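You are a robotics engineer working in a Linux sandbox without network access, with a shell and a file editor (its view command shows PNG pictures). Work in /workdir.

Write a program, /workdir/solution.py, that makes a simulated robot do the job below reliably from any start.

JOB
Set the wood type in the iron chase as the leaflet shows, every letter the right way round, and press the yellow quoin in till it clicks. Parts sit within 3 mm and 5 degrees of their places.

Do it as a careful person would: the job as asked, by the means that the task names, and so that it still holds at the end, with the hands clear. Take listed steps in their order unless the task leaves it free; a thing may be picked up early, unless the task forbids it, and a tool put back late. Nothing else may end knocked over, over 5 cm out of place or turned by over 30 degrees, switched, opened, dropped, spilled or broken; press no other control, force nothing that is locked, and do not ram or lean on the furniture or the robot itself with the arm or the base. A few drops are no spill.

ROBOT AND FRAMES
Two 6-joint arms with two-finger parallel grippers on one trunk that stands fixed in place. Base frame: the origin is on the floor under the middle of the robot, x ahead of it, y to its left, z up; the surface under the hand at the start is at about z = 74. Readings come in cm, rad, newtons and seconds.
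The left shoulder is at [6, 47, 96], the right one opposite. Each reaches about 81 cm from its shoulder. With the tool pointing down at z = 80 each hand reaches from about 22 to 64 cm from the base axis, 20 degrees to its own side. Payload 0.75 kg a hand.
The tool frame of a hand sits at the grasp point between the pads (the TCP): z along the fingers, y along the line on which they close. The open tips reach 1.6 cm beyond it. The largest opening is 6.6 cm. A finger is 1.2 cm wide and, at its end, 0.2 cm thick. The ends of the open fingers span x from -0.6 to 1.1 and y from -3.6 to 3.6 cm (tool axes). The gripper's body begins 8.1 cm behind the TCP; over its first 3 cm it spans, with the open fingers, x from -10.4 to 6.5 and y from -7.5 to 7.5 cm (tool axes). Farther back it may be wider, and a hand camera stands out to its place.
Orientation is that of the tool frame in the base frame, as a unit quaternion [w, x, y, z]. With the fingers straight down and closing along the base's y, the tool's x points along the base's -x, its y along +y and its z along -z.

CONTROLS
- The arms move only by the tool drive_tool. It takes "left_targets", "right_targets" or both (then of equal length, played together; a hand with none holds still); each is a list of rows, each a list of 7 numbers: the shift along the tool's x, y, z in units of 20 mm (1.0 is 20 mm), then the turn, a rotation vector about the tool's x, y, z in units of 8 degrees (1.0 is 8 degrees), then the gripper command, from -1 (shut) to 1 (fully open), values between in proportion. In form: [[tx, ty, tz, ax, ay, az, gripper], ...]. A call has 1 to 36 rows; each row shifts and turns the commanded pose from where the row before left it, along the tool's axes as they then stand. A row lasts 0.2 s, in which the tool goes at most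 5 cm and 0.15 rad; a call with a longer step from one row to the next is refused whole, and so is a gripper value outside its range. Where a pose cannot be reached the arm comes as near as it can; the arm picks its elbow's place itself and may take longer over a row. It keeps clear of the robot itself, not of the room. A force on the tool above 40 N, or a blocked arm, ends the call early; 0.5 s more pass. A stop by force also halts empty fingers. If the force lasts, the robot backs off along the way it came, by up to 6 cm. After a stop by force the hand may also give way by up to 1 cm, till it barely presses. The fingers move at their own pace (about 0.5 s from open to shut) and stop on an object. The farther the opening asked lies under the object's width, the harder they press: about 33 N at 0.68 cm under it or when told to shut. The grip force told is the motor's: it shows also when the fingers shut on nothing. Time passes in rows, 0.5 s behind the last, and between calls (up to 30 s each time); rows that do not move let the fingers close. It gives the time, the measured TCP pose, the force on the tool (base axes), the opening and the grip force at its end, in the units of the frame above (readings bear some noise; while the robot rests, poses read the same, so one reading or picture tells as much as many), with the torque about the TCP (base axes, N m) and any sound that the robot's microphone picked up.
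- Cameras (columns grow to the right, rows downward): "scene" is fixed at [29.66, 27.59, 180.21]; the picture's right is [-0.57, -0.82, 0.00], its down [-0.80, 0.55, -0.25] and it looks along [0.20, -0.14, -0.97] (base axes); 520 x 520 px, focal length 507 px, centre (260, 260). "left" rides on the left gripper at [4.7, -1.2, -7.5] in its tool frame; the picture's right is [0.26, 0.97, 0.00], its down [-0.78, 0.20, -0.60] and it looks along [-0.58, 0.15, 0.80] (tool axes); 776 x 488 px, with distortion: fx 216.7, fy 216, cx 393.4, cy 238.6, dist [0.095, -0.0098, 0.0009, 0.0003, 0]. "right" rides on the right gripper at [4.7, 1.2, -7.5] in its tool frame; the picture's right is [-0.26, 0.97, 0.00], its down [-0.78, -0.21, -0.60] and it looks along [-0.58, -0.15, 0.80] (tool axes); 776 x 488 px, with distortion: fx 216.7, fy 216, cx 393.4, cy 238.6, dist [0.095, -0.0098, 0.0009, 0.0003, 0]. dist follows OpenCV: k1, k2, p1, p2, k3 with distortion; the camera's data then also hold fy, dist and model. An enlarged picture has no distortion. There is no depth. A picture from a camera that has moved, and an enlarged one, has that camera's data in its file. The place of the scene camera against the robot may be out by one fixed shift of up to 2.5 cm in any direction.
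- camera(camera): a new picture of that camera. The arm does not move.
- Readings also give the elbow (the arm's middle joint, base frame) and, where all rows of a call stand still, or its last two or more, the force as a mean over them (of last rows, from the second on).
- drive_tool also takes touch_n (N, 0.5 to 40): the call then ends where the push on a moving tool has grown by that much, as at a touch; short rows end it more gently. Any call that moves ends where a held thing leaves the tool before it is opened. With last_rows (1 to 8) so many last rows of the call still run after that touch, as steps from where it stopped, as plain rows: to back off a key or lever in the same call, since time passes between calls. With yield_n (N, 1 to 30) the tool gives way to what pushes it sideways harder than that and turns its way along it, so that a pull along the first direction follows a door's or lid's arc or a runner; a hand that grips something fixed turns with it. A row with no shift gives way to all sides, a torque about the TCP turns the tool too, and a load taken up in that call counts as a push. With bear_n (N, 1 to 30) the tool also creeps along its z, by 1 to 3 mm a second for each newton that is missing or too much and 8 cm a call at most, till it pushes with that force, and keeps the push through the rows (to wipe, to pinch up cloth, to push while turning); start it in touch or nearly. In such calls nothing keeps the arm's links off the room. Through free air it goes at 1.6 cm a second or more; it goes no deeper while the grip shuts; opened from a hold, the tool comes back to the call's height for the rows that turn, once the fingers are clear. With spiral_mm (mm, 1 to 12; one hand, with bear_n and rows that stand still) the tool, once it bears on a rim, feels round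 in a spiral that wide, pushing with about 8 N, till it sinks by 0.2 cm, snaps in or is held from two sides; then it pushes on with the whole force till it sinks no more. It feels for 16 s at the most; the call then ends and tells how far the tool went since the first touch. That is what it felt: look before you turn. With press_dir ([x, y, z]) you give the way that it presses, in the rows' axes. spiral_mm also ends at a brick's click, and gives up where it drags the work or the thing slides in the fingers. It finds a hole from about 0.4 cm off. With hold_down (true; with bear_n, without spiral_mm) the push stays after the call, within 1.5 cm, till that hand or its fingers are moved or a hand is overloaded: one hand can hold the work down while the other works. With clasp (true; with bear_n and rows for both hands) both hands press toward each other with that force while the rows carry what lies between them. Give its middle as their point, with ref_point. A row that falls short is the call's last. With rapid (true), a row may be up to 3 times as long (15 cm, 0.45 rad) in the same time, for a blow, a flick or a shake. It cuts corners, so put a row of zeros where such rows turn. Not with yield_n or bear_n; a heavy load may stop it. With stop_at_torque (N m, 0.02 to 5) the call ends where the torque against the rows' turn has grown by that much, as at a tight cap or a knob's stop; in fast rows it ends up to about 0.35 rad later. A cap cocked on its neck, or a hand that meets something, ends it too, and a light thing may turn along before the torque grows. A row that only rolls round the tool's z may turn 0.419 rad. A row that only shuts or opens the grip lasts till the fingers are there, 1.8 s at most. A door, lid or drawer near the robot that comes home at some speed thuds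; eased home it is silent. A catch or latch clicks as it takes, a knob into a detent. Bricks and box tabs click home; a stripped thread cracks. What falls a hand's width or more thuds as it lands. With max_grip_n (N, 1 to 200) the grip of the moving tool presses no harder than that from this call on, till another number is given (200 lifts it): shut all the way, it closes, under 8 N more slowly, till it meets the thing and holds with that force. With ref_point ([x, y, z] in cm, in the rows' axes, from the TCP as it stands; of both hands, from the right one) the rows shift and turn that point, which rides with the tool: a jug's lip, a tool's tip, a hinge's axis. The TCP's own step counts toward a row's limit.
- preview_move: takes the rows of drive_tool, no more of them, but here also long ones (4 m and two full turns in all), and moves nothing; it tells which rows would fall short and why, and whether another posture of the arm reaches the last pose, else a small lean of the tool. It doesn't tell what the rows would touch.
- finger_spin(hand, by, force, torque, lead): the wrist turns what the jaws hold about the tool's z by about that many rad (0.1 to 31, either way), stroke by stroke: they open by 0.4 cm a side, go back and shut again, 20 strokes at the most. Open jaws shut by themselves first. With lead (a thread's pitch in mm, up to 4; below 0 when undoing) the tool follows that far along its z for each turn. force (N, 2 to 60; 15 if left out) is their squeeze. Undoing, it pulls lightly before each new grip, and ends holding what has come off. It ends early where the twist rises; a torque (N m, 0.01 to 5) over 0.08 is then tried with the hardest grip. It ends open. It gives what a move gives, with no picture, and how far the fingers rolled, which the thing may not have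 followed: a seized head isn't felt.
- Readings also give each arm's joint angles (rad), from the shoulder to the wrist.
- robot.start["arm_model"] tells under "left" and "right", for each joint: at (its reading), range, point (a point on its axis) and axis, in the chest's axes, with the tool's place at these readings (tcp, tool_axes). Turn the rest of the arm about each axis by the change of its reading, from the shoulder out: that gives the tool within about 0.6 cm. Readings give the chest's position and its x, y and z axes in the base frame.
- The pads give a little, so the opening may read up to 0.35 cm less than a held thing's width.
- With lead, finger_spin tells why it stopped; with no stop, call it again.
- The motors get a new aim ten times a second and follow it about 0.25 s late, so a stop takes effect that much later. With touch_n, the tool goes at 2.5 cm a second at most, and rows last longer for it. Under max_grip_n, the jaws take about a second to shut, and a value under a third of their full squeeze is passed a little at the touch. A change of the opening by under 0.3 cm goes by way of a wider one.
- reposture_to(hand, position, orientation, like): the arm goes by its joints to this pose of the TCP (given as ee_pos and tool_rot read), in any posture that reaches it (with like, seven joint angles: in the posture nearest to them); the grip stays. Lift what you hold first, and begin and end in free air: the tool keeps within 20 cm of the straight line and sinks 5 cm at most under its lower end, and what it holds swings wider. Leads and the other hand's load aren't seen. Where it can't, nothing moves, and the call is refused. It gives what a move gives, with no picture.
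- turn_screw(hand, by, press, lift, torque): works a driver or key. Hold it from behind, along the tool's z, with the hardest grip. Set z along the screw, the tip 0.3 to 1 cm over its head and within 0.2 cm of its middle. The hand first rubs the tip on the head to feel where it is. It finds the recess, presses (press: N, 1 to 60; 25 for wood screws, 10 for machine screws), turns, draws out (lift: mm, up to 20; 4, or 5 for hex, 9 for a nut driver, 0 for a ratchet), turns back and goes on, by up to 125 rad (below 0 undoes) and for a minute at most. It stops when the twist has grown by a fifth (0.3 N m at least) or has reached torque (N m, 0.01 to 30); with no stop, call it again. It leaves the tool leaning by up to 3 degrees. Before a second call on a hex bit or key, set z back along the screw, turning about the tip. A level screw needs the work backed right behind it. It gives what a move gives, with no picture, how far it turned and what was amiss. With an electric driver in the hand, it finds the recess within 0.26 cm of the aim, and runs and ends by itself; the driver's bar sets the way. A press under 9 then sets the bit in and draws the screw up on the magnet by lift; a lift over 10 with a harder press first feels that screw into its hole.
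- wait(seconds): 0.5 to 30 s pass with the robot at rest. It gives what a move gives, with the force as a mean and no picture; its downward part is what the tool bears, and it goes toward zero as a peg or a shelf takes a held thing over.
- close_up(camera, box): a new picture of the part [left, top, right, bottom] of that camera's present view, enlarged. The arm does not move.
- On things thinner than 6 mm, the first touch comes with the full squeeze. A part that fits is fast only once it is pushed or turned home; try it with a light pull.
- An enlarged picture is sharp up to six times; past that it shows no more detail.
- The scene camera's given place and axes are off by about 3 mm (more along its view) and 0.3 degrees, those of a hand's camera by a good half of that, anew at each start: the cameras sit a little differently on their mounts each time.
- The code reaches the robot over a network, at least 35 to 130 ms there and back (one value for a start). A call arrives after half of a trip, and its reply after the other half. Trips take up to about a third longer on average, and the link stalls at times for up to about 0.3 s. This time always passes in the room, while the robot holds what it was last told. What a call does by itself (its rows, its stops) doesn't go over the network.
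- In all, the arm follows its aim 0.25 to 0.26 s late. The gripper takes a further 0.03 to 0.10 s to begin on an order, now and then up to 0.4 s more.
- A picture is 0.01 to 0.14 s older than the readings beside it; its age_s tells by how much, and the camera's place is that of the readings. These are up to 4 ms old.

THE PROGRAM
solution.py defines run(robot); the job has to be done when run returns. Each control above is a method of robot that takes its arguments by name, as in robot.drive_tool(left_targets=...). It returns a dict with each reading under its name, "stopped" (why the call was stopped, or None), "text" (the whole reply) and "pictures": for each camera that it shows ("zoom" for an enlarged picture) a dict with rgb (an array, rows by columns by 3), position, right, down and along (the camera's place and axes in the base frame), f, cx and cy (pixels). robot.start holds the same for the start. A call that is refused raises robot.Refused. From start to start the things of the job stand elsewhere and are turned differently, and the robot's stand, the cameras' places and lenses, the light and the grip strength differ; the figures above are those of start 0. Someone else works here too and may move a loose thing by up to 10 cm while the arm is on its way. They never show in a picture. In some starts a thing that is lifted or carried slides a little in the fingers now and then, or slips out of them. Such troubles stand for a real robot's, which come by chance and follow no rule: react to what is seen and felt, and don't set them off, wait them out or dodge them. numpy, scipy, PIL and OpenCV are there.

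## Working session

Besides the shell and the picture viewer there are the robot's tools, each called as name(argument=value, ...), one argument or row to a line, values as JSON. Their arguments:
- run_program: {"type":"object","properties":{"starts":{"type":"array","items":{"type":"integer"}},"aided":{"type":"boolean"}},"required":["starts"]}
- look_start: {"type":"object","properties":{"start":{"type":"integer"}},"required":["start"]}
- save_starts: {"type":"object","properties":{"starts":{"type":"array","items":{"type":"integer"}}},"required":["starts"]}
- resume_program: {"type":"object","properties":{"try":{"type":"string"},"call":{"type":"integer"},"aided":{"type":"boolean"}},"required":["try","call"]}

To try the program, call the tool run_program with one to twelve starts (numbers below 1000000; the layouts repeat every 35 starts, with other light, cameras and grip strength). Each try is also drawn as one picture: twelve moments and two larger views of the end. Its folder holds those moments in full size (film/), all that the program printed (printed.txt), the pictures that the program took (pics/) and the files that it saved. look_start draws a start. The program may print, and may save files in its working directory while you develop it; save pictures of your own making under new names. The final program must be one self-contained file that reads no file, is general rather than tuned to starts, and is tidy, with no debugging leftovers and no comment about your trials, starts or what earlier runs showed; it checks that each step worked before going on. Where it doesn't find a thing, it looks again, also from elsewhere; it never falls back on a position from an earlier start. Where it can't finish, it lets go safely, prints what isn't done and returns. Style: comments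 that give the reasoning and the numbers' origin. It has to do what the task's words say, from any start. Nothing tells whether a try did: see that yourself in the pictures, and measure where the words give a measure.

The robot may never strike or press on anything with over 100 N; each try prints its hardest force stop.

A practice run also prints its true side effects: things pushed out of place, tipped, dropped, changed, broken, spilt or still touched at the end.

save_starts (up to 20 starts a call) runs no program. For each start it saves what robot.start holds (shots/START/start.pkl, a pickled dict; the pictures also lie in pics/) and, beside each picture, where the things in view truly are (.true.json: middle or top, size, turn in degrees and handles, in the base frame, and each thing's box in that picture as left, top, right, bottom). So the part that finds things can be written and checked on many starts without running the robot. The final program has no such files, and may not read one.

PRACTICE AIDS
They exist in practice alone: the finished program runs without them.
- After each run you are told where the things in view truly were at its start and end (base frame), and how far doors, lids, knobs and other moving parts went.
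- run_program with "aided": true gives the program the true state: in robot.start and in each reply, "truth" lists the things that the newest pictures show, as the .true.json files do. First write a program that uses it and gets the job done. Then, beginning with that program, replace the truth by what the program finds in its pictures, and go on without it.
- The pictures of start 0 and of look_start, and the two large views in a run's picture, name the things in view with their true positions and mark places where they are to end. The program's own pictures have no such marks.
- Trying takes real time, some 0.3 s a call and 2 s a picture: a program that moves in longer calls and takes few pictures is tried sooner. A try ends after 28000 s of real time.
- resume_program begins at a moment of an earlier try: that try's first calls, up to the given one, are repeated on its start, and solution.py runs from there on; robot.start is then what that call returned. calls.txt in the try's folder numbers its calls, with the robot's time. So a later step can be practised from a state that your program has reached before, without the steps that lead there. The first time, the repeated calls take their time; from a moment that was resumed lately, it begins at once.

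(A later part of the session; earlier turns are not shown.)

```bash
cd /workdir; cat src/a_*.py src/b_*.py
```

```text
import itertools

import cv2
import numpy as np
from scipy.spatial.transform import Rotation

# ======================================================================================
# Geometry. Poses are 4 x 4 matrices; most helpers also take stacks of them.
# ======================================================================================

EX, EY, EZ = np.eye(3)
DEG = np.pi / 180
SIGNS = np.array(list(itertools.product((-1, 1), repeat=3)))


def rot(vector):
    vector = np.array(vector, float)
    return Rotation.from_rotvec(vector.reshape(-1, 3)).as_matrix().reshape(vector.shape + (3,))


def rotvec(R):
    return Rotation.from_matrix(R.reshape(-1, 3, 3)).as_rotvec().reshape(R.shape[:-1])


def length(v):
    return np.linalg.norm(v, axis=-1)


def unit(v):
    return v / np.maximum(length(v), 1e-9)[..., None]


def pose(p=(0, 0, 0), R=np.eye(3)):
    T = np.zeros(np.broadcast_shapes(np.shape(p)[:-1], R.shape[:-2]) + (4, 4))
    T[..., :3, :3], T[..., :3, 3], T[..., 3, 3] = R, p, 1
    return T


def inv(T):
    R = T[..., :3, :3].swapaxes(-1, -2)
    return pose(-(R @ T[..., :3, 3:])[..., 0], R)


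def apply(T, points):
    points = np.asarray(points, float)
    if T.ndim == 2:
        return points @ T[:3, :3].T + T[:3, 3]
    return points @ T[..., :3, :3].swapaxes(-1, -2) + T[..., None, :3, 3]


def shifted(T, shift):
    return pose(T[..., :3, 3] + shift, T[..., :3, :3])


def turned(T, turn, about):
    return pose(about, rot(turn)) @ shifted(T, -np.asarray(about, float))


def moved(T, step):
    """T after a shift step[:3] and a turn step[3:] about its own origin, in world axes."""
    return pose(T[:3, 3] + step[:3], rot(step[3:]) @ T[:3, :3])


def offset(T, T0):
    """The step that takes T0 to T."""
    return np.r_[T[:3, 3] - T0[:3, 3], rotvec(T[:3, :3] @ T0[:3, :3].T)]


def turn_between(a, b):
    """The rotation vector that takes the direction a to b."""
    axis = np.cross(a, b)
    return unit(axis) * np.arctan2(length(axis), np.dot(a, b))


def box_distance(points, half):
    """Signed distance of points from a box about the origin."""
    d = np.abs(points) - half
    return length(np.maximum(d, 0)) + np.minimum(d.max(-1), 0)


# ======================================================================================
# The things of the job. The world frame has its origin on the mat where the middle of the
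# chase lies at first, x toward the red bar and z up. Sizes (cm) were measured in pictures.
# ======================================================================================

UNKNOWN, TABLE, MAT, RIM, IRON, IRON_SIDE, BED, RED, YELLOW, WOOD, INK, BROWN, HAND = range(13)
PALETTE = np.array([
    (100, 100, 100), (115, 115, 115), (62, 95, 72), (195, 155, 105), (88, 88, 90), (35, 35, 36),
    (165, 165, 165), (165, 60, 60), (210, 170, 65), (175, 125, 72), (66, 62, 60), (125, 84, 60),
    (30, 30, 30)])

MAT_HEIGHT = 74.9                       # above the floor: the table and a board of 0.9
TABLE_Z, BED_Z, WALL_Z = -0.9, 0.3, 1.5
BOARD = (-20.5, 11.5, -32.0, 32.0)      # x from, x to, y from, y to
INNER_X, INNER_Y, WALL = 7.7, 8.3, 1.38  # half sizes of the chase's opening; its wall's width
BLOCK_DEPTH, BLOCK_HEIGHT, RELIEF = 3.4, 2.3, 0.3
STRIP = (1.7, 16.4, 1.15)
QUOIN, KNOB = (1.6, 16.4, 1.1), (1.1, 3.2, 1.1)
BEVEL = 0.02                            # rounded edges make a block look this much smaller
QUOIN_X = -6.85                         # the middle of the yellow band

# The leaflet's rows as the robot sees them, from the far wall on and from left to right.
ROWS = ("YRREM", "*DNA*", "THGIRB")

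# For each block: its width, then the outline of its (mirrored) letter and of the holes in
# it, as pairs of right and up in 0.1 mm.
LETTERS = {
    "A": (3.6, "-158 -149 -99 -149 -79 -96 79 -96 99 -149 158 -149 43 149 -43 149", "-56 -41 0 104 56 -41"),
    "B": (2.9, "123 -149 123 149 -17 149 -93 110 -93 15 -120 -6 -120 -110 -46 -149",
          "66 39 -5 39 -36 63 -10 93 66 93", "66 -92 -29 -92 -64 -76 -64 -46 -38 -18 66 -18"),
    "D": (2.8, "117 -149 117 149 -39 149 -117 108 -117 -108 -39 -149",
          "61 -93 -33 -93 -61 -69 -61 69 -33 93 61 93"),
    "E": (2.7, "113 -149 113 149 -111 149 -111 93 56 93 56 28 -75 28 -75 -28 56 -28 56 -93 -111 -93 -111 -149"),
    "G": (3.1, "-131 66 -78 66 -32 93 31 93 76 66 76 -62 30 -92 -25 -92 -71 -71 -71 -47 3 -47 3 10 -131 10 "
               "-131 -103 -43 -149 43 -149 131 -100 131 100 43 149 -43 149 -131 108"),
    "H": (3.25, "-139 -149 -84 -149 -84 -29 84 -29 84 -149 139 -149 139 149 84 149 84 29 -84 29 -84 149 -139 149"),
    "I": (1.6, "-28 -149 28 -149 28 149 -28 149"),
    "M": (4.4, "-198 -149 -141 -149 -141 78 0 -82 141 78 141 -149 198 -149 198 149 122 149 0 5 -122 149 -198 149"),
    "N": (3.2, "-139 -149 -75 -149 81 55 81 -149 139 -149 139 149 75 149 -81 -55 -81 149 -139 149"),
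    "R": (3.0, "127 -149 127 149 -48 149 -125 109 -123 5 -45 -33 -136 -149 -69 -149 31 -33 72 -33 72 -149",
          "72 24 -35 24 -71 42 -71 74 -38 93 72 93"),
    "T": (2.55, "-27 -149 27 -149 27 92 105 92 105 149 -105 149 -105 92 -27 92"),
    "Y": (3.3, "-28 -149 28 -149 28 -17 146 149 84 149 0 29 -84 149 -146 149 -28 -17"),
    "*": (3.4, "149 0 66 27 105 105 27 66 0 149 -27 66 -105 105 -66 27 -149 0 -66 -27 -105 -105 -27 -66 "
               "0 -149 27 -66 105 -105 66 -27"),
}
# How many turns about the vertical leave a part looking the same.
FOLD = {"H": 2, "I": 2, "N": 2, "*": 4, "strip": 2, "quoin": 2}


def rect(x0, x1, y0, y1):
    return [(x0, y0), (x1, y0), (x1, y1), (x0, y1)]


def centred(size):
    return rect(-size[0] / 2, size[0] / 2, -size[1] / 2, size[1] / 2)


def level(loops, z, colour):
    """One level face. An outline runs counter-clockwise and a hole clockwise."""
    return [([[(x, y, z) for x, y in loop] for loop in loops], colour)]


def prism(loops, z0, z1, colour, side=None):
    faces = level(loops, z1, colour) + level([loop[::-1] for loop in loops], z0, colour)
    for loop in loops:
        for a, b in zip(loop, loop[1:] + loop[:1]):
            faces.append(([[(*a, z0), (*b, z0), (*b, z1), (*a, z1)]], side or colour))
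    return faces


class Shape:
    """Coloured flat faces, with points along their edges for finding them in a picture."""

    def __init__(self, faces, spacing=0.2):
        self.loops = [[np.array(loop, float) for loop in loops] for loops, _ in faces]
        self.colours = np.array([colour for _, colour in faces])
        outlines = [loops[0] for loops in self.loops]
        self.normals = unit(np.array([np.cross(v, np.roll(v, -1, 0)).sum(0) for v in outlines]))
        self.anchors = np.array([v[0] for v in outlines])
        low, high = np.vstack(outlines).min(0), np.vstack(outlines).max(0)
        self.corners = (low + high + SIGNS * (high - low)) / 2
        edges = []
        for face, loops in enumerate(self.loops):
            for loop in loops:
                for a, b in zip(loop, np.roll(loop, -1, 0)):
                    n = max(1, round(length(b - a) / spacing))
                    edges += [(*(a + (b - a) * (k + 0.5) / n), *unit(b - a), face) for k in range(n)]
        edges = np.array(edges)
        self.points, self.directions = edges[:, :3], edges[:, 3:6]
        self.faces = edges[:, 6].astype(int)


class Body:
    def __init__(self, shape, T):
        self.shape, self.T = shape, T


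class Kind:
    """One sort of part. Its frame is in the middle of its box, with the axes of the world
    when it lies at its place. boxes holds the middle and half size of each solid piece."""

    def __init__(self, name):
        self.name, self.fold = name, FOLD.get(name, 1)
        self.long = name not in LETTERS
        self.marks = []
        if self.long:
            size, self.colour = (STRIP, BROWN) if name == "strip" else (QUOIN, YELLOW)
        else:
            width, *outlines = LETTERS[name]
            size, self.colour = (BLOCK_DEPTH, width, BLOCK_HEIGHT - RELIEF), WOOD
            pairs = [np.array(text.split(), float).reshape(-1, 2) / 100 for text in outlines]
            self.marks, rise = [[(up, -right) for right, up in loop] for loop in pairs], RELIEF
        if name == "quoin":
            self.marks, rise = [centred(KNOB)], KNOB[2]
        self.half = np.array(size) / 2
        top = self.half[2]
        faces = prism([centred(2 * (self.half - BEVEL * (not self.long)))], -top, top, self.colour)
        self.boxes = [(np.zeros(3), self.half)]
        if self.marks:
            faces += prism(self.marks, top, top + rise, RED if name == "*" else INK)
            self.boxes.append((EZ * (top + rise / 2), np.r_[np.abs(self.marks[0]).max(0), rise / 2]))
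        self.shape = Shape(faces)
        self.corners = np.vstack([middle + SIGNS * half for middle, half in self.boxes])
        # A bare strip is also the same upside down.
        self.likes = [rot(EZ * 2 * np.pi * k / self.fold) for k in range(self.fold)]
        if name == "strip":
            self.likes += [R @ rot(EY * np.pi) for R in self.likes]


KINDS = {name: Kind(name) for name in (*LETTERS, "strip", "quoin")}


class Place:
    """Where a part belongs. step is the leaflet's order of rows, strips and quoin."""

    def __init__(self, name, x, y, step):
        self.kind, self.step = KINDS[name], step
        self.in_chase = pose((x, y, BED_Z + self.kind.half[2]))

    @property
    def T(self):
        return CHASE.T @ self.in_chase


def lay_out_places():
    places, x = [], INNER_X
    for number, row in enumerate(ROWS):
        if number:
            places.append(Place("strip", x - STRIP[0] / 2, 0, 2 * number - 1))
            x -= STRIP[0]
        y = STRIP[1] / 2
        for letter in row:
            width = LETTERS[letter][0]
            places.append(Place(letter, x - BLOCK_DEPTH / 2, y - width / 2, 2 * number))
            y -= width
        x -= BLOCK_DEPTH
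    return places + [Place("quoin", QUOIN_X, 0, 5)]


OPENING, CHASE_OUTLINE = centred((2 * INNER_X, 2 * INNER_Y)), centred((2 * (INNER_X + WALL), 2 * (INNER_Y + WALL)))

# The table and the mat on its board stay where they are. The chase lies loose on the mat.
BENCH = Body(Shape(level([rect(-60, 60, -90, 90)], TABLE_Z, TABLE)
                   + prism([rect(*BOARD)], TABLE_Z, -0.02, RIM)
                   + level([rect(*np.add(BOARD, (0.38, -0.38, 0.36, -0.36)))], 0, MAT), spacing=0.4), pose())
CHASE = Body(Shape(prism([CHASE_OUTLINE, OPENING[::-1]], 0, WALL_Z - 0.03, IRON, IRON_SIDE)
                   + level([OPENING], BED_Z, BED)
                   + level([rect(8.0, 8.8, -5.0, 5.0)], WALL_Z - 0.02, RED)
                   + level([rect(-7.44, -6.26, -7.87, 7.87)], BED_Z + 0.02, YELLOW), spacing=0.3), pose())

# A finger in the tool's frame, with the inner side of its tip at y = 0. Each cross-section
# holds z, x from, x to, inner y and outer y.
FINGER = ((1.68, -0.1, 0.94, 0.0, 0.15), (-3.15, -1.78, 1.94, 0.46, 2.17), (-4.6, -2.6, 2.6, 0.47, 2.45),
          (-5.4, -2.8, 2.85, 0.48, 2.5), (-8.1, -2.1, 2.1, 0.5, 2.55))
TIP, TIP_HALF = np.array([0.42, 0, 1.68]), 0.52      # between the fingers' ends; half their width


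def finger_rings(side):
    return np.array([[(x, side * y, z) for x, y in rect(*extent)[::side]] for z, *extent in FINGER])


def build_finger(side):
    rings = finger_rings(side)
    faces = [[rings[0]]]
    for u, v in zip(rings, rings[1:]):
        faces += [[[u[i], u[i - 1], v[i - 1], v[i]]] for i in range(4)]
    shape = Shape([(loops, HAND) for loops in faces], spacing=0.07)
    # Only the ends are known well enough to be sought in a picture.
    end = shape.points[:, 2] > -1.2
    shape.points, shape.directions, shape.faces = shape.points[end], shape.directions[end], shape.faces[end]
    return shape


FINGER_SHAPES = {side: build_finger(side) for side in (1, -1)}


def fingers(tool, gap):
    return [Body(shape, tool @ pose(EY * side * gap / 2)) for side, shape in FINGER_SHAPES.items()]


def hand_outline():
    """Points on the fingers' edges and on the rail, camera and bracket behind them, and for each
    point which way it goes as the fingers open."""
    points, sides = [], []
    for z in TIP[2] - np.array([0, 0.35, 0.7, 1.1, 1.6, 2.2, 3.0, 3.9, 4.8, 6.3, 7.1, 8.4]):
        x0, x1, inner, outer = (np.interp(-z, -np.array(FINGER)[:, 0], column) for column in np.array(FINGER).T[1:])
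        for side in (1, -1):
            points += [(x, side * y, z) for x, y in rect(x0, x1, inner, outer) + [((x0 + x1) / 2, outer)]]
            sides += [side] * 5
    points += [(x, y, -8.1) for x in (-1.9, 1.9) for y in np.linspace(-7.5, 7.5, 9)]
    points += [(x, y, z) for x, z in ((4.7, -7.2), (6.5, -8.2), (6.5, -9.6), (-6.0, -9.4), (-8.1, -9.5),
                                      (-10.2, -9.75), (-11.4, -12.4)) for y in (-2.5, 0, 2.5)]
    return np.array(points), np.outer(sides + [0] * (len(points) - len(sides)), EY / 2)


HAND_OUTLINE = hand_outline()


def hand_points(gap):
    return HAND_OUTLINE[0] + np.multiply.outer(gap, HAND_OUTLINE[1])


class Leaflet:
    """The leaflet stands on the table and leans back. T is the middle of its lower edge."""
    WIDTH, SLOPE = 42.0, 0.4

    def __init__(self, T):
        self.T = T

    def depth(self, points):
        """How far points lie behind its face; beside it, less the farther off they are."""
        x, y, z = np.moveaxis(apply(inv(self.T), points), -1, 0)
        return x - self.SLOPE * z - 3 * np.maximum(np.abs(y) - self.WIDTH / 2 - 1.0, 0)


def grid_points():
    """Points on the mat's printed lines, between the crossings, and the lines' directions."""
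    cells = [(i, j) for i in range(-10, 5) for j in range(-15, 16)]
    points = np.array([(i + 0.5, j, 0) for i, j in cells] + [(i + 1, j - 0.5, 0) for i, j in cells])
    return points * 2.003 + 0.515 * EY, np.repeat([EX, EY], len(cells), 0)


PLACES, GRID = lay_out_places(), grid_points()


def beyond_opening(points):
    """How far points lie outside the chase's opening, seen from above."""
    local = (np.asarray(points)[..., :2] - CHASE.T[:2, 3]) @ CHASE.T[:2, :2]
    return (np.abs(local) - (INNER_X, INNER_Y)).max(-1)


def ground(x, y, margin=0.0):
    """The height of the bare bench and chase; raised areas count as wider by margin."""
    beyond = beyond_opening((x, y))
    if beyond < WALL + margin:
        return BED_Z if beyond < -margin else WALL_Z
    on_board = BOARD[0] - margin < x < BOARD[1] + margin and abs(y) < BOARD[3] + margin
    return 0.0 if on_board else TABLE_Z
```

```bash
cd /workdir; cat src/c_*.py src/d_*.py
```

```text
# ======================================================================================
# Vision. The known shapes are drawn as a camera should see them, the drawn edges are
# sought in the real picture, and the poses are changed till the two agree.
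# ======================================================================================

def chroma(rgb):
    """Red against green, green against blue, and a little brightness, all as logarithms:
    shade and a colour cast then add the same amount to both sides of an edge."""
    logs = np.log(np.asarray(rgb, np.float32) + 10)
    return logs @ np.array([[1, 0, 0], [-1, 1, 0.2], [0, -1, 0]], np.float32)


HUES = chroma(PALETTE)


class View:
    """A picture without distortion, and the pose T of its camera."""

    def __init__(self, rgb, f, centre, T):
        self.rgb, self.f, self.centre, self.T = rgb.astype(np.float32), f, np.array(centre), T
        self.height, self.width = rgb.shape[:2]
        self.hue = chroma(cv2.GaussianBlur(self.rgb, (0, 0), 0.7))

    @classmethod
    def of(cls, picture):
        U, _, V = np.linalg.svd(np.stack([picture[k] for k in ("right", "down", "along")], 1))
        centre = (picture["cx"] - 0.5, picture["cy"] - 0.5)
        return cls(picture["rgb"], picture["f"], centre, pose(picture["position"], U @ V))

    def pixels(self, points):
        local = apply(inv(self.T), points)
        return self.f * local[..., :2] / np.maximum(local[..., 2:], 1e-3) + self.centre

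    def shows(self, points, margin=3):
        uv = self.pixels(points)
        return (uv > margin).all(-1) & (uv < (self.width - 1 - margin, self.height - 1 - margin)).all(-1)

    def point(self, uv, z):
        """Where the ray through a pixel comes to the height z."""
        ray = self.T[:3, :3] @ np.r_[(np.array(uv) - self.centre) / self.f, 1]
        return self.T[:3, 3] + ray * (z - self.T[2, 3]) / ray[2]

    def scale(self, point):
        """Pixels for each cm at a point."""
        return self.f / max(apply(inv(self.T), point)[2], 1.0)

    def window(self, point, scale, size):
        """A square picture, size cm wide, as if the camera looked straight at a point."""
        local = apply(inv(self.T), point)
        R, f, n = rot(turn_between(EZ, local)), scale * length(local), round(size * scale)
        rays = np.dstack([*np.meshgrid(*[(np.arange(n) - (n - 1) / 2) / f] * 2), np.ones((n, n))]) @ R.T
        rgb = cv2.GaussianBlur(self.rgb, (0, 0), max(0.35 * self.scale(point) / scale, 0.1))
        rgb = sample(rgb, self.f * rays[..., :2] / np.maximum(rays[..., 2:], 1e-3) + self.centre)
        return View(rgb, f, [(n - 1) / 2] * 2, self.T @ pose(R=R))

    def ground_map(self, image, z, step):
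        """An image of this view, laid flat on the height z: rows go with x, columns with y."""
        xs, ys = np.arange(AREA[0], AREA[1], step), np.arange(AREA[2], AREA[3], step)
        points = np.dstack([*np.meshgrid(xs, ys, indexing="ij"), np.full((len(xs), len(ys)), z)])
        return np.where(self.shows(points, 0), sample(image, self.pixels(points)), 0), points


def sample(image, uv):
    return cv2.remap(image, uv.astype(np.float32), None, cv2.INTER_LINEAR, borderMode=cv2.BORDER_REPLICATE)


def clip_loop(loop, planes):
    for plane in planes:
        side = loop @ plane
        if (side < 0).any():
            kept = []
            for i in range(len(loop)):
                if (side[i - 1] < 0) != (side[i] < 0):
                    kept.append(loop[i - 1] + (loop[i] - loop[i - 1]) * side[i - 1] / (side[i - 1] - side[i]))
                if side[i] >= 0:
                    kept.append(loop[i])
            loop = np.array(kept).reshape(-1, 3)
    return loop


def fill(image, loops, value):
    cv2.fillPoly(image, [np.round(loop * 16).astype(np.int32) for loop in loops], value, shift=4)


class Drawing:
    """For each pixel of a view: which body should show, in which colour, and one over its depth."""

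    def __init__(self, view, bodies):
        w, h, f, (cx, cy) = view.width, view.height, view.f, view.centre
        self.bodies = list(bodies)
        self.owner, self.colour = np.full((h, w), -1, np.int8), np.full((h, w), UNKNOWN, np.int8)
        self.near = np.full((h, w), 1e-6, np.float32)
        planes = np.array([(f, 0, cx + 2), (-f, 0, w + 2 - cx), (0, f, cy + 2), (0, -f, h + 2 - cy)])
        xs, ys = np.float32((np.arange(w) - cx) / f), np.float32((np.arange(h) - cy) / f)
        to_camera = inv(view.T)
        for number, body in enumerate(self.bodies):
            shape, T = body.shape, to_camera @ body.T
            outside = apply(T, shape.corners) @ planes.T < 0
            if outside.all(0).any():
                continue
            normals = shape.normals @ T[:3, :3].T
            distances = (normals * apply(T, shape.anchors)).sum(1)
            for i in np.nonzero(distances < -1e-6)[0]:
                loops = [clip_loop(apply(T, loop), planes[outside.any(0)]) for loop in shape.loops[i]]
                loops = [f * v[:, :2] / np.maximum(v[:, 2:], 1e-6) + (cx, cy) for v in loops if len(v) > 2]
                if not loops:
                    continue
                x0, y0 = np.maximum(loops[0].min(0), 0).astype(int)
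                x1, y1 = np.minimum(loops[0].max(0) + 2, (w, h)).astype(int)
                if x1 <= x0 or y1 <= y0:
                    continue
                mask, box = np.zeros((y1 - y0, x1 - x0), np.uint8), np.s_[y0:y1, x0:x1]
                fill(mask, [loop - (x0, y0) for loop in loops], 1)
                a, b, c = np.float32(normals[i] / distances[i])
                near = a * xs[x0:x1] + (b * ys[y0:y1, None] + c)
                mask = (mask > 0) & (near > self.near[box])
                np.copyto(self.near[box], near, where=mask)
                np.copyto(self.owner[box], number, where=mask)
                np.copyto(self.colour[box], int(shape.colours[i]), where=mask)

    def at(self, uv):
        """Owner, colour and depth at these pixels."""
        h, w = self.owner.shape
        x, y = np.clip(np.round(uv).astype(int), 0, (w - 1, h - 1)).T
        return self.owner[y, x], self.colour[y, x], 1 / self.near[y, x]


class Edges:
    """Points of a body, the normals of their edges in the picture, and where they were seen."""

    def __init__(self, body, points, normals, seen, found):
        self.body, self.points, self.normals, self.seen, self.found = body, points, normals, seen, found

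    def misfit(self, view):
        """Distances in pixels, and how they change as the body and as the camera moves."""
        world = apply(self.body.T, self.points)
        local = apply(inv(view.T), world)
        xy = local[:, :2] / local[:, 2:]
        error = ((view.f * xy + view.centre - self.seen) * self.normals).sum(1)
        slope = view.f / local[:, 2:] * np.c_[self.normals, -(self.normals * xy).sum(1)] @ view.T[:3, :3].T
        return (error, np.c_[slope, np.cross(world - self.body.T[:3, 3], slope)],
                -np.c_[slope, np.cross(world - view.T[:3, 3], slope)])

    def matches(self, view):
        """Which points were seen where they belong: within 0.6 mm, or 1.2 pixels if that is more."""
        error, slope, _ = self.misfit(view)
        return self.found & (np.abs(error) < np.maximum(1.2, 0.06 * length(slope[:, :3])))


def project_edges(view, points, directions):
    uv = view.pixels(points)
    along = unit(view.pixels(points + 0.01 * directions) - uv)
    return uv, np.c_[-along[:, 1], along[:, 0]], apply(inv(view.T), points)[:, 2]


def profiles(image, uv, normals, steps):
    """The picture across each edge, as a mean over three lines against its grain."""
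    across = uv[:, None] + steps[:, None] * normals[:, None]
    along = 1.2 * np.c_[-normals[:, 1], normals[:, 0]][:, None]
    return (sample(image, across - along) + sample(image, across) + sample(image, across + along)) / 3


def summit(values, best):
    """The place of each row's peak near the column best, to a fraction of a column."""
    best = np.clip(best, 1, values.shape[1] - 2)
    a, b, c = (values[np.arange(len(best)), best + k] for k in (-1, 0, 1))
    return best + np.clip(0.5 * (a - c) / np.minimum(a - 2 * b + c, -1e-6), -1, 1)


def find_edges(view, drawing, body, reach):
    """Seeks the body's edges that should show a change of colour, within reach pixels."""
    shape, number = body.shape, drawing.bodies.index(body)
    if not view.shows(apply(body.T, shape.points[::10])).any():
        return None
    eye = apply(inv(body.T), view.T[:3, 3])
    use = ((eye - shape.points) * shape.normals[shape.faces]).sum(1) > 0
    use &= view.shows(apply(body.T, shape.points))
    points, inside = shape.points[use], shape.colours[shape.faces[use]]
    uv, normals, depth = project_edges(view, apply(body.T, points), shape.directions[use] @ body.T[:3, :3].T)
    slack = 0.05 + 5 * depth / view.f
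    owner, colour, drawn = drawing.at(uv - 1.6 * normals)
    use = (owner == number) & (colour == inside) & (drawn > depth - slack)
    owner, outside, drawn = drawing.at(uv + 1.6 * normals)
    use &= (owner == number) | (drawn > depth - slack * np.where(np.isin(outside, (MAT, TABLE)), 1, 0.3))
    change = HUES[outside] - HUES[inside]
    use &= (length(change) > 0.12) & ((outside != HAND) | (inside == HAND)) & (outside != UNKNOWN)
    if not use.any():
        return None
    points, uv, normals, change = points[use], uv[use], normals[use], change[use]
    # The expected change of hue picks the edge, nearer ones first ...
    hue = profiles(view.hue, uv, normals, np.arange(-reach - 3, reach + 4.0))
    rise = np.einsum("nkc,nc->nk", hue[:, 4:] - hue[:, :-4], change / length(change)[:, None] ** 2)
    steps = np.arange(-reach - 1, reach + 2.0)
    best = np.argmax(np.minimum(rise, 0.5 + 0.3 * rise) * (1 - 0.5 * (steps / (reach + 1)) ** 2), 1)
    found = (rise[np.arange(len(best)), best] > 0.15) & (np.abs(steps[best]) <= reach)
    seen = uv + (summit(rise, best) + steps[0])[:, None] * normals
    # ... and brightness, which the cameras render more sharply than hue, places it.
    rgb = profiles(view.rgb, seen, normals, np.arange(-3, 3.1, 0.5))
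    rise = length(rgb[:, 3:] - rgb[:, :-3])
    seen += (summit(rise, np.argmax(rise * np.hanning(14)[2:-2], 1)) - 4.5)[:, None] * 0.5 * normals
    return Edges(body, points, normals, seen, found)


def find_grid(view, drawing, reach):
    """Seeks the mat's thin bright lines, where they lie more than 16 pixels apart."""
    uv, normals, depth = project_edges(view, *GRID)
    use = view.shows(GRID[0]) & (depth < view.f / 8)
    for step in (-reach - 3, 0, reach + 3):
        use &= drawing.at(uv + step * normals)[1] == MAT
    if not use.any():
        return None
    uv, normals = uv[use], normals[use]
    light = 5 * profiles(view.hue, uv, normals, np.arange(-reach - 3, reach + 4.0))[..., 2]
    left, right = light[:, :-4], light[:, 4:]
    ridge = light[:, 2:-2] - 0.5 * (left + right) - 0.3 * np.abs(left - right)
    best = np.argmax(ridge, 1)
    found = (ridge.max(1) > 0.02) & (np.abs(best - reach - 1) <= reach)
    return Edges(BENCH, GRID[0][use], normals, uv + (summit(ridge, best) - reach - 1)[:, None] * normals, found)


UNSEEN = (0.0, 0)


def fit(view, bodies, freedom, reaches, carried=()):
    """Moves what freedom names (bodies, and the view itself with the bodies it carries) till drawing
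    and picture agree. freedom gives each one's expected error as a step. Returns for each body in
    sight the share of its edge points that match and their number, and the movers' covariances."""
    movers = list(freedom)
    starts, seats = [mover.T for mover in movers], [inv(view.T) @ body.T for body in carried]
    prior = 1 / np.concatenate([freedom[mover] for mover in movers]) ** 2
    for reach in reaches:
        drawing = Drawing(view, bodies)
        sought = [body for body in bodies if body in freedom or view in freedom and body is BENCH]
        edges = [find_edges(view, drawing, body, reach) for body in sought]
        if view in freedom and reach <= 5:
            edges.append(find_grid(view, drawing, reach))
        edges = [e for e in edges if e is not None]
        for cut in np.maximum(1.6, 1.3 * reach * 0.65 ** np.arange(4)):
            normal = np.diag(prior)
            pull = -prior * np.concatenate([offset(m.T, T) for m, T in zip(movers, starts)])
            for e in edges:
                error, by_body, by_camera = e.misfit(view)
                # Neighbouring points err alike, so each counts as if it were 1.5 pixels out.
                weight = e.found * np.clip(1 - (error / cut) ** 2, 0, None) ** 2 / 1.5 ** 2
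                moving = [(movers.index(m), J) for m, J in ((e.body, by_body), (view, by_camera)) if m in freedom]
                columns = np.concatenate([6 * k + np.arange(6) for k, _ in moving])
                J = np.hstack([J for _, J in moving])
                normal[np.ix_(columns, columns)] += J.T @ (J * weight[:, None])
                pull[columns] -= J.T @ (weight * error)
            for mover, step in zip(movers, np.linalg.solve(normal, pull).reshape(-1, 6)):
                mover.T = moved(mover.T, step)
        for body, seat in zip(carried, seats):
            body.T = view.T @ seat
    matches = {}
    for e in edges:
        matches[e.body] = np.r_[matches.get(e.body, []), e.matches(view)]
    covariance = np.linalg.inv(normal)
    return ({body: (m.mean(), len(m)) for body, m in matches.items()},
            {m: covariance[6 * k:6 * k + 6, 6 * k:6 * k + 6] for k, m in enumerate(movers)})


def freedom_of(shift, turn, flat=False):
    """Expected errors of a pose in cm and degrees; a flat thing only slides and spins."""
    if flat:
        return np.array([shift, shift, 0.003, 1e-3, 1e-3, turn * DEG])
    return np.array([shift] * 3 + [turn * DEG] * 3)


def aim_view(view, bodies, carried, expected):
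    """Brings a view that may be centimetres and degrees out near enough for its edges to be sought. Edges
    look much alike, so this goes by the hues of whole areas, in a small copy of the picture."""
    small = View(cv2.resize(view.rgb, None, fx=0.25, fy=0.25, interpolation=cv2.INTER_AREA),
                 view.f / 4, (view.centre - 1.5) / 4, view.T)
    clear = cv2.dilate(np.uint8(Drawing(small, carried).owner >= 0), np.ones((5, 5), np.uint8)) == 0
    grid = np.dstack(np.meshgrid(np.arange(small.width), np.arange(small.height)))
    rays = np.dstack([(grid - small.centre) / small.f, np.ones(clear.shape)])

    def compare(blur):
        """The places that should show, and the picture's and the drawing's hues there."""
        drawing = Drawing(small, bodies)
        points = apply(small.T, rays / drawing.near[..., None])
        use = clear & (np.abs(points[..., 0] + 4) < 21) & (np.abs(points[..., 1]) < 45)     # short of the leaflet
        share = cv2.GaussianBlur(np.float32(use), (0, 0), blur)[..., None] + 1e-6
        seen, drawn = (cv2.GaussianBlur(hue[..., :2] * use[..., None], (0, 0), blur) / share
                       for hue in (small.hue, HUES[drawing.colour]))
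        return use, points, seen - seen[use].mean(0), drawn - drawn[use].mean(0)

    def settle(T):
        small.T = T
        for blur in (9, 7, 5, 4, 3, 2.5, 2, 1.5, 1.2):
            use, points, seen, drawn = compare(blur)
            slopes = np.stack(np.gradient((seen + drawn) / 2, axis=(1, 0)), -1)[use].reshape(-1, 2)
            points, error = np.repeat(points[use], 2, 0), (seen - drawn)[use].ravel()
            J = Edges(BENCH, points, slopes, 0, None).misfit(small)[2]
            weight = 1 / (0.1 ** 2 + error ** 2) / (4 * blur ** 2)
            step = np.linalg.solve(J.T @ (J * weight[:, None]) + np.diag(expected ** -2.0),
                                   -J.T @ (weight * error) - offset(small.T, view.T) / expected ** 2)
            small.T = moved(small.T, 1.3 * step)
        return (seen * drawn)[use].sum() / np.sqrt((seen[use] ** 2).sum() * (drawn[use] ** 2).sum()), small.T

    best = settle(view.T)
    for turn in (EX, -EX, EY, -EY):
        if best[0] < 0.9:
            best = max(best, settle(view.T @ pose(R=rot(8 * DEG * turn))), key=lambda result: result[0])
    for body in carried:
        body.T = best[1] @ inv(view.T) @ body.T
    view.T = best[1]
    return best[0]

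# ======================================================================================
# Finding parts whose place isn't known.
# ======================================================================================

AREA = (-26, 34, -66, 66)   # the table from its near edge on, as far as the arms reach
WARM = (RIM, YELLOW, WOOD, BROWN)


class Part(Body):
    def __init__(self, kind, T):
        super().__init__(kind.shape, T)
        self.kind, self.flat, self.pushes = kind, False, 0
        self.failed = []        # the holds on it that didn't work
        # The shares of its edges and of its colour that matched when it was found, what that was worth
        # against other readings of the picture, and the share of edges at the last close look.
        self.match = self.purity = self.score = self.seen = 0.0

    @property
    def middle(self):
        return self.T[:3, 3]

    def distance(self, points, T=None):
        local = apply(inv(self.T if T is None else T), points)
        return np.min([box_distance(local - middle, half) for middle, half in self.kind.boxes], 0)


def warmth(view, drawing, neighbourhood=None):
    """For each pixel, from 1 if it is coloured like wood or the quoin and nothing known accounts for
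    that, to -1 if it isn't so coloured. Sunlight and shade tint things as much as half the
    difference between wood and table, so the tint of the bare ground nearby is taken off."""
    tint = (view.hue - HUES[drawing.colour])[..., :2]
    bare = np.isin(drawing.colour, (TABLE, MAT, IRON, BED))
    usual = np.median(tint[bare], 0) if bare.any() else np.zeros(2)
    if neighbourhood:
        coded = np.uint8(np.clip(128 + 150 * np.where(bare[..., None], tint, usual), 0, 255))
        usual = (np.dstack([cv2.medianBlur(coded[..., k].copy(), neighbourhood | 1) for k in (0, 1)]) - 128.0) / 150
    red, yellow = np.moveaxis(view.hue[..., :2] - usual, -1, 0)
    # The two add up to about 0.8 for wood (0.5 in glare) and to 0.1 at most for ink, mat and table;
    # red is far larger than yellow only in the stars.
    warm = np.clip((red + yellow - 0.33) / 0.15, -1, 1)
    warm = np.minimum(warm, np.clip((0.45 - red + yellow) / 0.15, -1, 1))
    known = cv2.dilate(np.uint8(np.isin(drawing.colour, WARM + (RED, INK))), np.ones((3, 3), np.uint8)) > 0
    hidden = drawing.colour == HAND
    return np.float32(np.where(hidden, 0, np.where(known, np.minimum(warm, 0), warm)))


def stencils(view, kind, poses):
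    """For each pose, how much of each pixel would show the colour of the part's body."""
    # The rim round a letter is only 2 mm wide, so it is drawn three times as large and then reduced.
    box = 3 * view.pixels(apply(poses, SIGNS * kind.half)) + 1
    marks = [3 * view.pixels(apply(poses, np.c_[loop, np.full(len(loop), kind.corners[:, 2].max())])) + 1
             for loop in kind.marks]
    facing = ((view.T[:3, 3] - poses[:, :3, 3]) * poses[:, :3, 2]).sum(1) > kind.half[2]
    masks = []
    for k in range(len(poses)):
        mask = np.zeros((3 * view.height, 3 * view.width), np.float32)
        fill(mask, [cv2.convexHull(np.float32(box[k]))], 1)
        if marks and facing[k]:
            fill(mask, [loop[k] for loop in marks], 0)
        masks.append(cv2.resize(mask, (view.width, view.height), interpolation=cv2.INTER_AREA))
    return np.array(masks)


def support(point, others, margin):
    """The height of what a point could rest on: the bench, or a part that is hardly higher than it."""
    height = ground(*point[:2], margin)
    for other in others:
        top = apply(other.T, other.kind.corners)[:, 2].max()
        if top < point[2] + 0.6 and other.distance(np.r_[point[:2], other.middle[2]]) < margin:
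            height = max(height, top)
    return height


def let_rest(part, eye, others):
    """Slides a part along the line of sight, which one picture tells worst, till it rests."""
    for _ in range(2):
        corners = apply(part.T, part.kind.corners)
        lowest = corners[corners[:, 2].argmin()]
        if part.kind.long:
            # A picture from afar hardly shows a bar's slope either: it lies like a beam on the
            # two points, one on each side of its middle, that hold the middle highest.
            axis, steps = unit(part.T[:3, 1] * (1, 1, 0)), np.arange(0.1, part.kind.half[1], 0.4)
            back, front = (np.array([support(part.middle + side * s * axis, others, 0.3) for s in steps])
                           for side in (-1, 1))
            slopes = (front - back[:, None]) / (steps + steps[:, None])
            heights = front - slopes * steps
            best = np.unravel_index(heights.argmax(), heights.shape)
            part.T = turned(part.T, turn_between(part.T[:3, 1], axis + slopes[best] * EZ), part.middle)
            part.flat = part.flat and abs(slopes[best]) < 0.01
            up = np.abs(part.T[2, :3]).argmax()
            drop = part.middle[2] - part.kind.half[up] - heights[best]
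        elif part.flat:
            drop = lowest[2] - support(np.r_[part.middle[:2], lowest[2]], others, 0.3)
        else:
            drop = lowest[2] - support(lowest, others, -0.3)
        ray = part.middle - eye
        part.T = shifted(part.T, -ray * drop / ray[2])


def tilt_of(T):
    """The turn that would lay a part flat on the face that it is nearest to lying on."""
    axis = np.abs(T[2, :3]).argmax()
    return turn_between(T[:3, axis] * np.sign(T[2, axis]), EZ)


def refine(view, part, known, reaches):
    """Fits a part that is roughly in place, first freely, then as lying flat if it nearly does.
    Returns the share of its edge points that match."""
    bodies, others = known + [part], [body for body in known if isinstance(body, Part)]
    part.flat = length(tilt_of(part.T)) < DEG
    let_rest(part, view.T[:3, 3], others)
    fit(view, bodies, {part: freedom_of(0.4, 12, part.kind.long)}, reaches)
    # A block that rests on the board's edge leans by 10 degrees at least.
    part.flat = length(tilt_of(part.T)) < 7 * DEG
    if part.flat:
        part.T = turned(part.T, tilt_of(part.T), part.middle)
    let_rest(part, view.T[:3, 3], others)
    freedom = freedom_of(0.3, 4, True) if part.flat else freedom_of(0.2, 3) * (1, 1, 0.1, 1, 1, 1)
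    return fit(view, bodies, {part: freedom}, reaches[-2:])[0].get(part, UNSEEN)[0]


def coverage(view, warm, part):
    """How much unexplained colour a part would account for, in square cm, less what it would
    add wrongly; and that as a share of its own area."""
    mask = stencils(view, part.kind, part.T[None])[0] > 0.5
    gain = warm[mask].sum()
    return gain / view.scale(part.middle) ** 2, gain / max(np.abs(warm[mask]).sum(), 1)


def spins(turns, step, span=360):
    return np.array([rot(EZ * a * DEG) @ rot(turn) for turn in turns for a in np.arange(0, span, step)])


UPRIGHT = [np.zeros(3)]
ON_SIDE = [EX * np.pi / 2, EX * -np.pi / 2, EY * np.pi / 2, EY * -np.pi / 2, EY * np.pi]
# Blocks that lie on the board's edge lean by up to 30 degrees; the fit makes up for 12.
LEANS = [rot(EZ * a * DEG) @ EX * 21 * DEG for a in range(0, 360, 45)]


def match_block(view, spot, known, kinds, turns, leans):
    """The part of these kinds that best explains the picture near a spot."""
    scale, size, slide = 7, 7.2, 11     # pixels to the cm, window in cm, and pixels searched each way
    window, wide = view.window(spot, scale, size), view.window(spot, scale, size + 2 * slide / scale)
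    warm = warmth(wide, Drawing(wide, known))
    patches = np.lib.stride_tricks.sliding_window_view(warm, window.rgb.shape[:2])
    patches = patches.reshape(-1, window.width ** 2)
    guesses = []
    for kind in kinds:
        upright = spins(turns, 10, 360 / kind.fold if turns is UPRIGHT else 360)
        poses = pose(spot, np.concatenate([rot(lean) @ upright for lean in leans]))
        scores = stencils(window, kind, poses).reshape(len(poses), -1) @ patches.T
        for k in np.argsort(-scores.max(1))[:1 if turns is UPRIGHT else 8]:
            down, right = (np.array(divmod(scores[k].argmax(), 2 * slide + 1)) - slide) / scale
            guesses.append((scores[k].max(), kind, shifted(poses[k], window.T[:3, :3] @ (right, down, 0))))
    guesses.sort(key=lambda guess: -guess[0])
    close = view.window(spot, 18, 12)
    warm, parts = warmth(close, Drawing(close, known)), []
    for score, kind, T in guesses[:3 if turns is UPRIGHT else 10]:
        if score > max(0.7 * guesses[0][0], 0.7 * scale ** 2):
            part = Part(kind, T)
            part.match = refine(close, part, known, (6, 4, 3))
            gain, part.purity = coverage(close, warm, part)
            part.score = gain * part.match
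            parts.append(part)
    return max(parts, key=lambda part: part.score, default=None)


def match_bar(view, T, kind, known):
    """The strip or quoin that best explains the picture near a rough pose."""
    close = view.window(T[:3, 3], 18, 24)
    warm, parts = warmth(close, Drawing(close, known), 150), []
    for roll in (0, 90, -90, 180) if kind.marks else (0, 90):
        part = Part(kind, T @ pose(R=rot(EY * roll * DEG)))
        part.match = refine(close, part, known, (14, 8, 4, 3))
        gain, part.purity = coverage(close, warm, part)
        part.score = gain * part.match
        parts.append(part)
    return max(parts, key=lambda part: part.score)


def best_match(image, points, angles, patches):
    """Slides and turns a pattern of weighted rectangles over a ground map. Returns for each cell the
    best score, from -1 to 1 times the map's values, and the angle that gave it."""
    step = points[1, 0, 0] - points[0, 0, 0]
    n = int(max(length(np.array(outline)).max() for outline, _ in patches) / step) + 1
    best, which = np.full(image.shape, -np.inf), np.zeros(image.shape)
    for angle in angles:
        kernel = np.zeros((2 * n + 1, 2 * n + 1), np.float32)
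        for outline, weight in patches:
            fill(kernel, [(np.array(outline) @ rot(EZ * angle)[:2, :2].T)[:, ::-1] / step + n], weight)
        score = cv2.filter2D(np.float32(image), -1, kernel / np.abs(kernel).sum(), borderType=cv2.BORDER_CONSTANT)
        best, which = np.maximum(score, best), np.where(score > best, angle, which)
    return best, which


def best_pose(image, points, angles, patches):
    best, which = best_match(image, points, angles, patches)
    cell = np.unravel_index(best.argmax(), best.shape)
    return pose(points[cell], rot(EZ * which[cell]))


def green_map(view):
    return view.ground_map(np.clip((np.median(view.hue[..., 0]) - view.hue[..., 0]) / 0.2, 0, 1), 0, 0.5)


def find_mat(view):
    """The rough pose of the world: a green rectangle with a gap in it."""
    return best_pose(*green_map(view), np.arange(-45, 46, 3) * DEG,
                     [(rect(*np.add(BOARD, (-3, 3, -3, 3))), -1), (rect(*BOARD), 1), (CHASE_OUTLINE, -2)])


def find_gap(view):
    """The rough pose of the chase on the mat."""
    green, points = green_map(view)
    on_mat = (points[..., 0] > BOARD[0]) & (points[..., 0] < BOARD[1]) & (np.abs(points[..., 1]) < BOARD[3])
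    return best_pose((green - 0.5) * on_mat, points, np.arange(-44, 45, 2) * DEG,
                     [(1.2 * np.array(CHASE_OUTLINE), 1), (CHASE_OUTLINE, -1)])


def find_leaflet(view):
    """Behind the board, the leaflet's lower edge is a line along which the picture turns brighter."""
    light, points = view.ground_map(view.hue[..., 2], TABLE_Z, 0.25)
    ahead, behind = np.roll(light, 2, 0), np.roll(light, -2, 0)
    rise = np.clip((behind - ahead) / 0.05, 0, 1) * (ahead > 0) * (points[..., 0] > BOARD[1] + 2)
    return Leaflet(best_pose(rise, points, np.arange(-30, 31) * DEG, [(centred((0.5, Leaflet.WIDTH)), 1)]))


def bar_spots(view, known, kind):
    """Rough poses of long bars of a kind's colour, the likeliest first."""
    step, drawing = 0.25, Drawing(view, known)
    warm = warmth(view, drawing, round(12 * view.scale(np.zeros(3))))
    yellow = view.hue[..., 1] - view.hue[..., 0] - np.median(view.hue[..., 1] - view.hue[..., 0]) > 0.35
    warm = np.where(yellow == (kind.colour == YELLOW), warm, np.minimum(warm, 0))
    warm, points = view.ground_map(warm, 0.6, step)
    # A bar is warm all along and has cold ground on both sides, unlike a chain of blocks.
    patches = [(centred((width, 2 * kind.half[1])), weight) for width, weight in ((5.0, -0.3), (2.8, 0), (1.5, 1))]
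    best, which = best_match(warm, points, np.arange(0, 180, 3) * DEG, patches)
    return [pose(points[k], rot(EZ * which[k])) for k in peaks(best, 0.4, 3 / step)[:6]]


def block_spots(view, known):
    """Middles of patches of unexplained wood colour, the largest first."""
    step = 0.25
    warm = warmth(view, Drawing(view, known), round(12 * view.scale(np.zeros(3))))
    warm, points = view.ground_map(np.clip(warm + 0.5, 0, 1), 1.0, step)
    amount = cv2.GaussianBlur(warm, (0, 0), 1.1 / step)
    return [points[k] for k in peaks(amount, 0.15, 1.2 / step)]


def peaks(image, least, radius):
    highest = cv2.dilate(image, np.ones((2 * int(radius) + 1,) * 2, np.uint8))
    return sorted(zip(*np.nonzero((image >= highest) & (image > least))), key=lambda k: -image[k])
```

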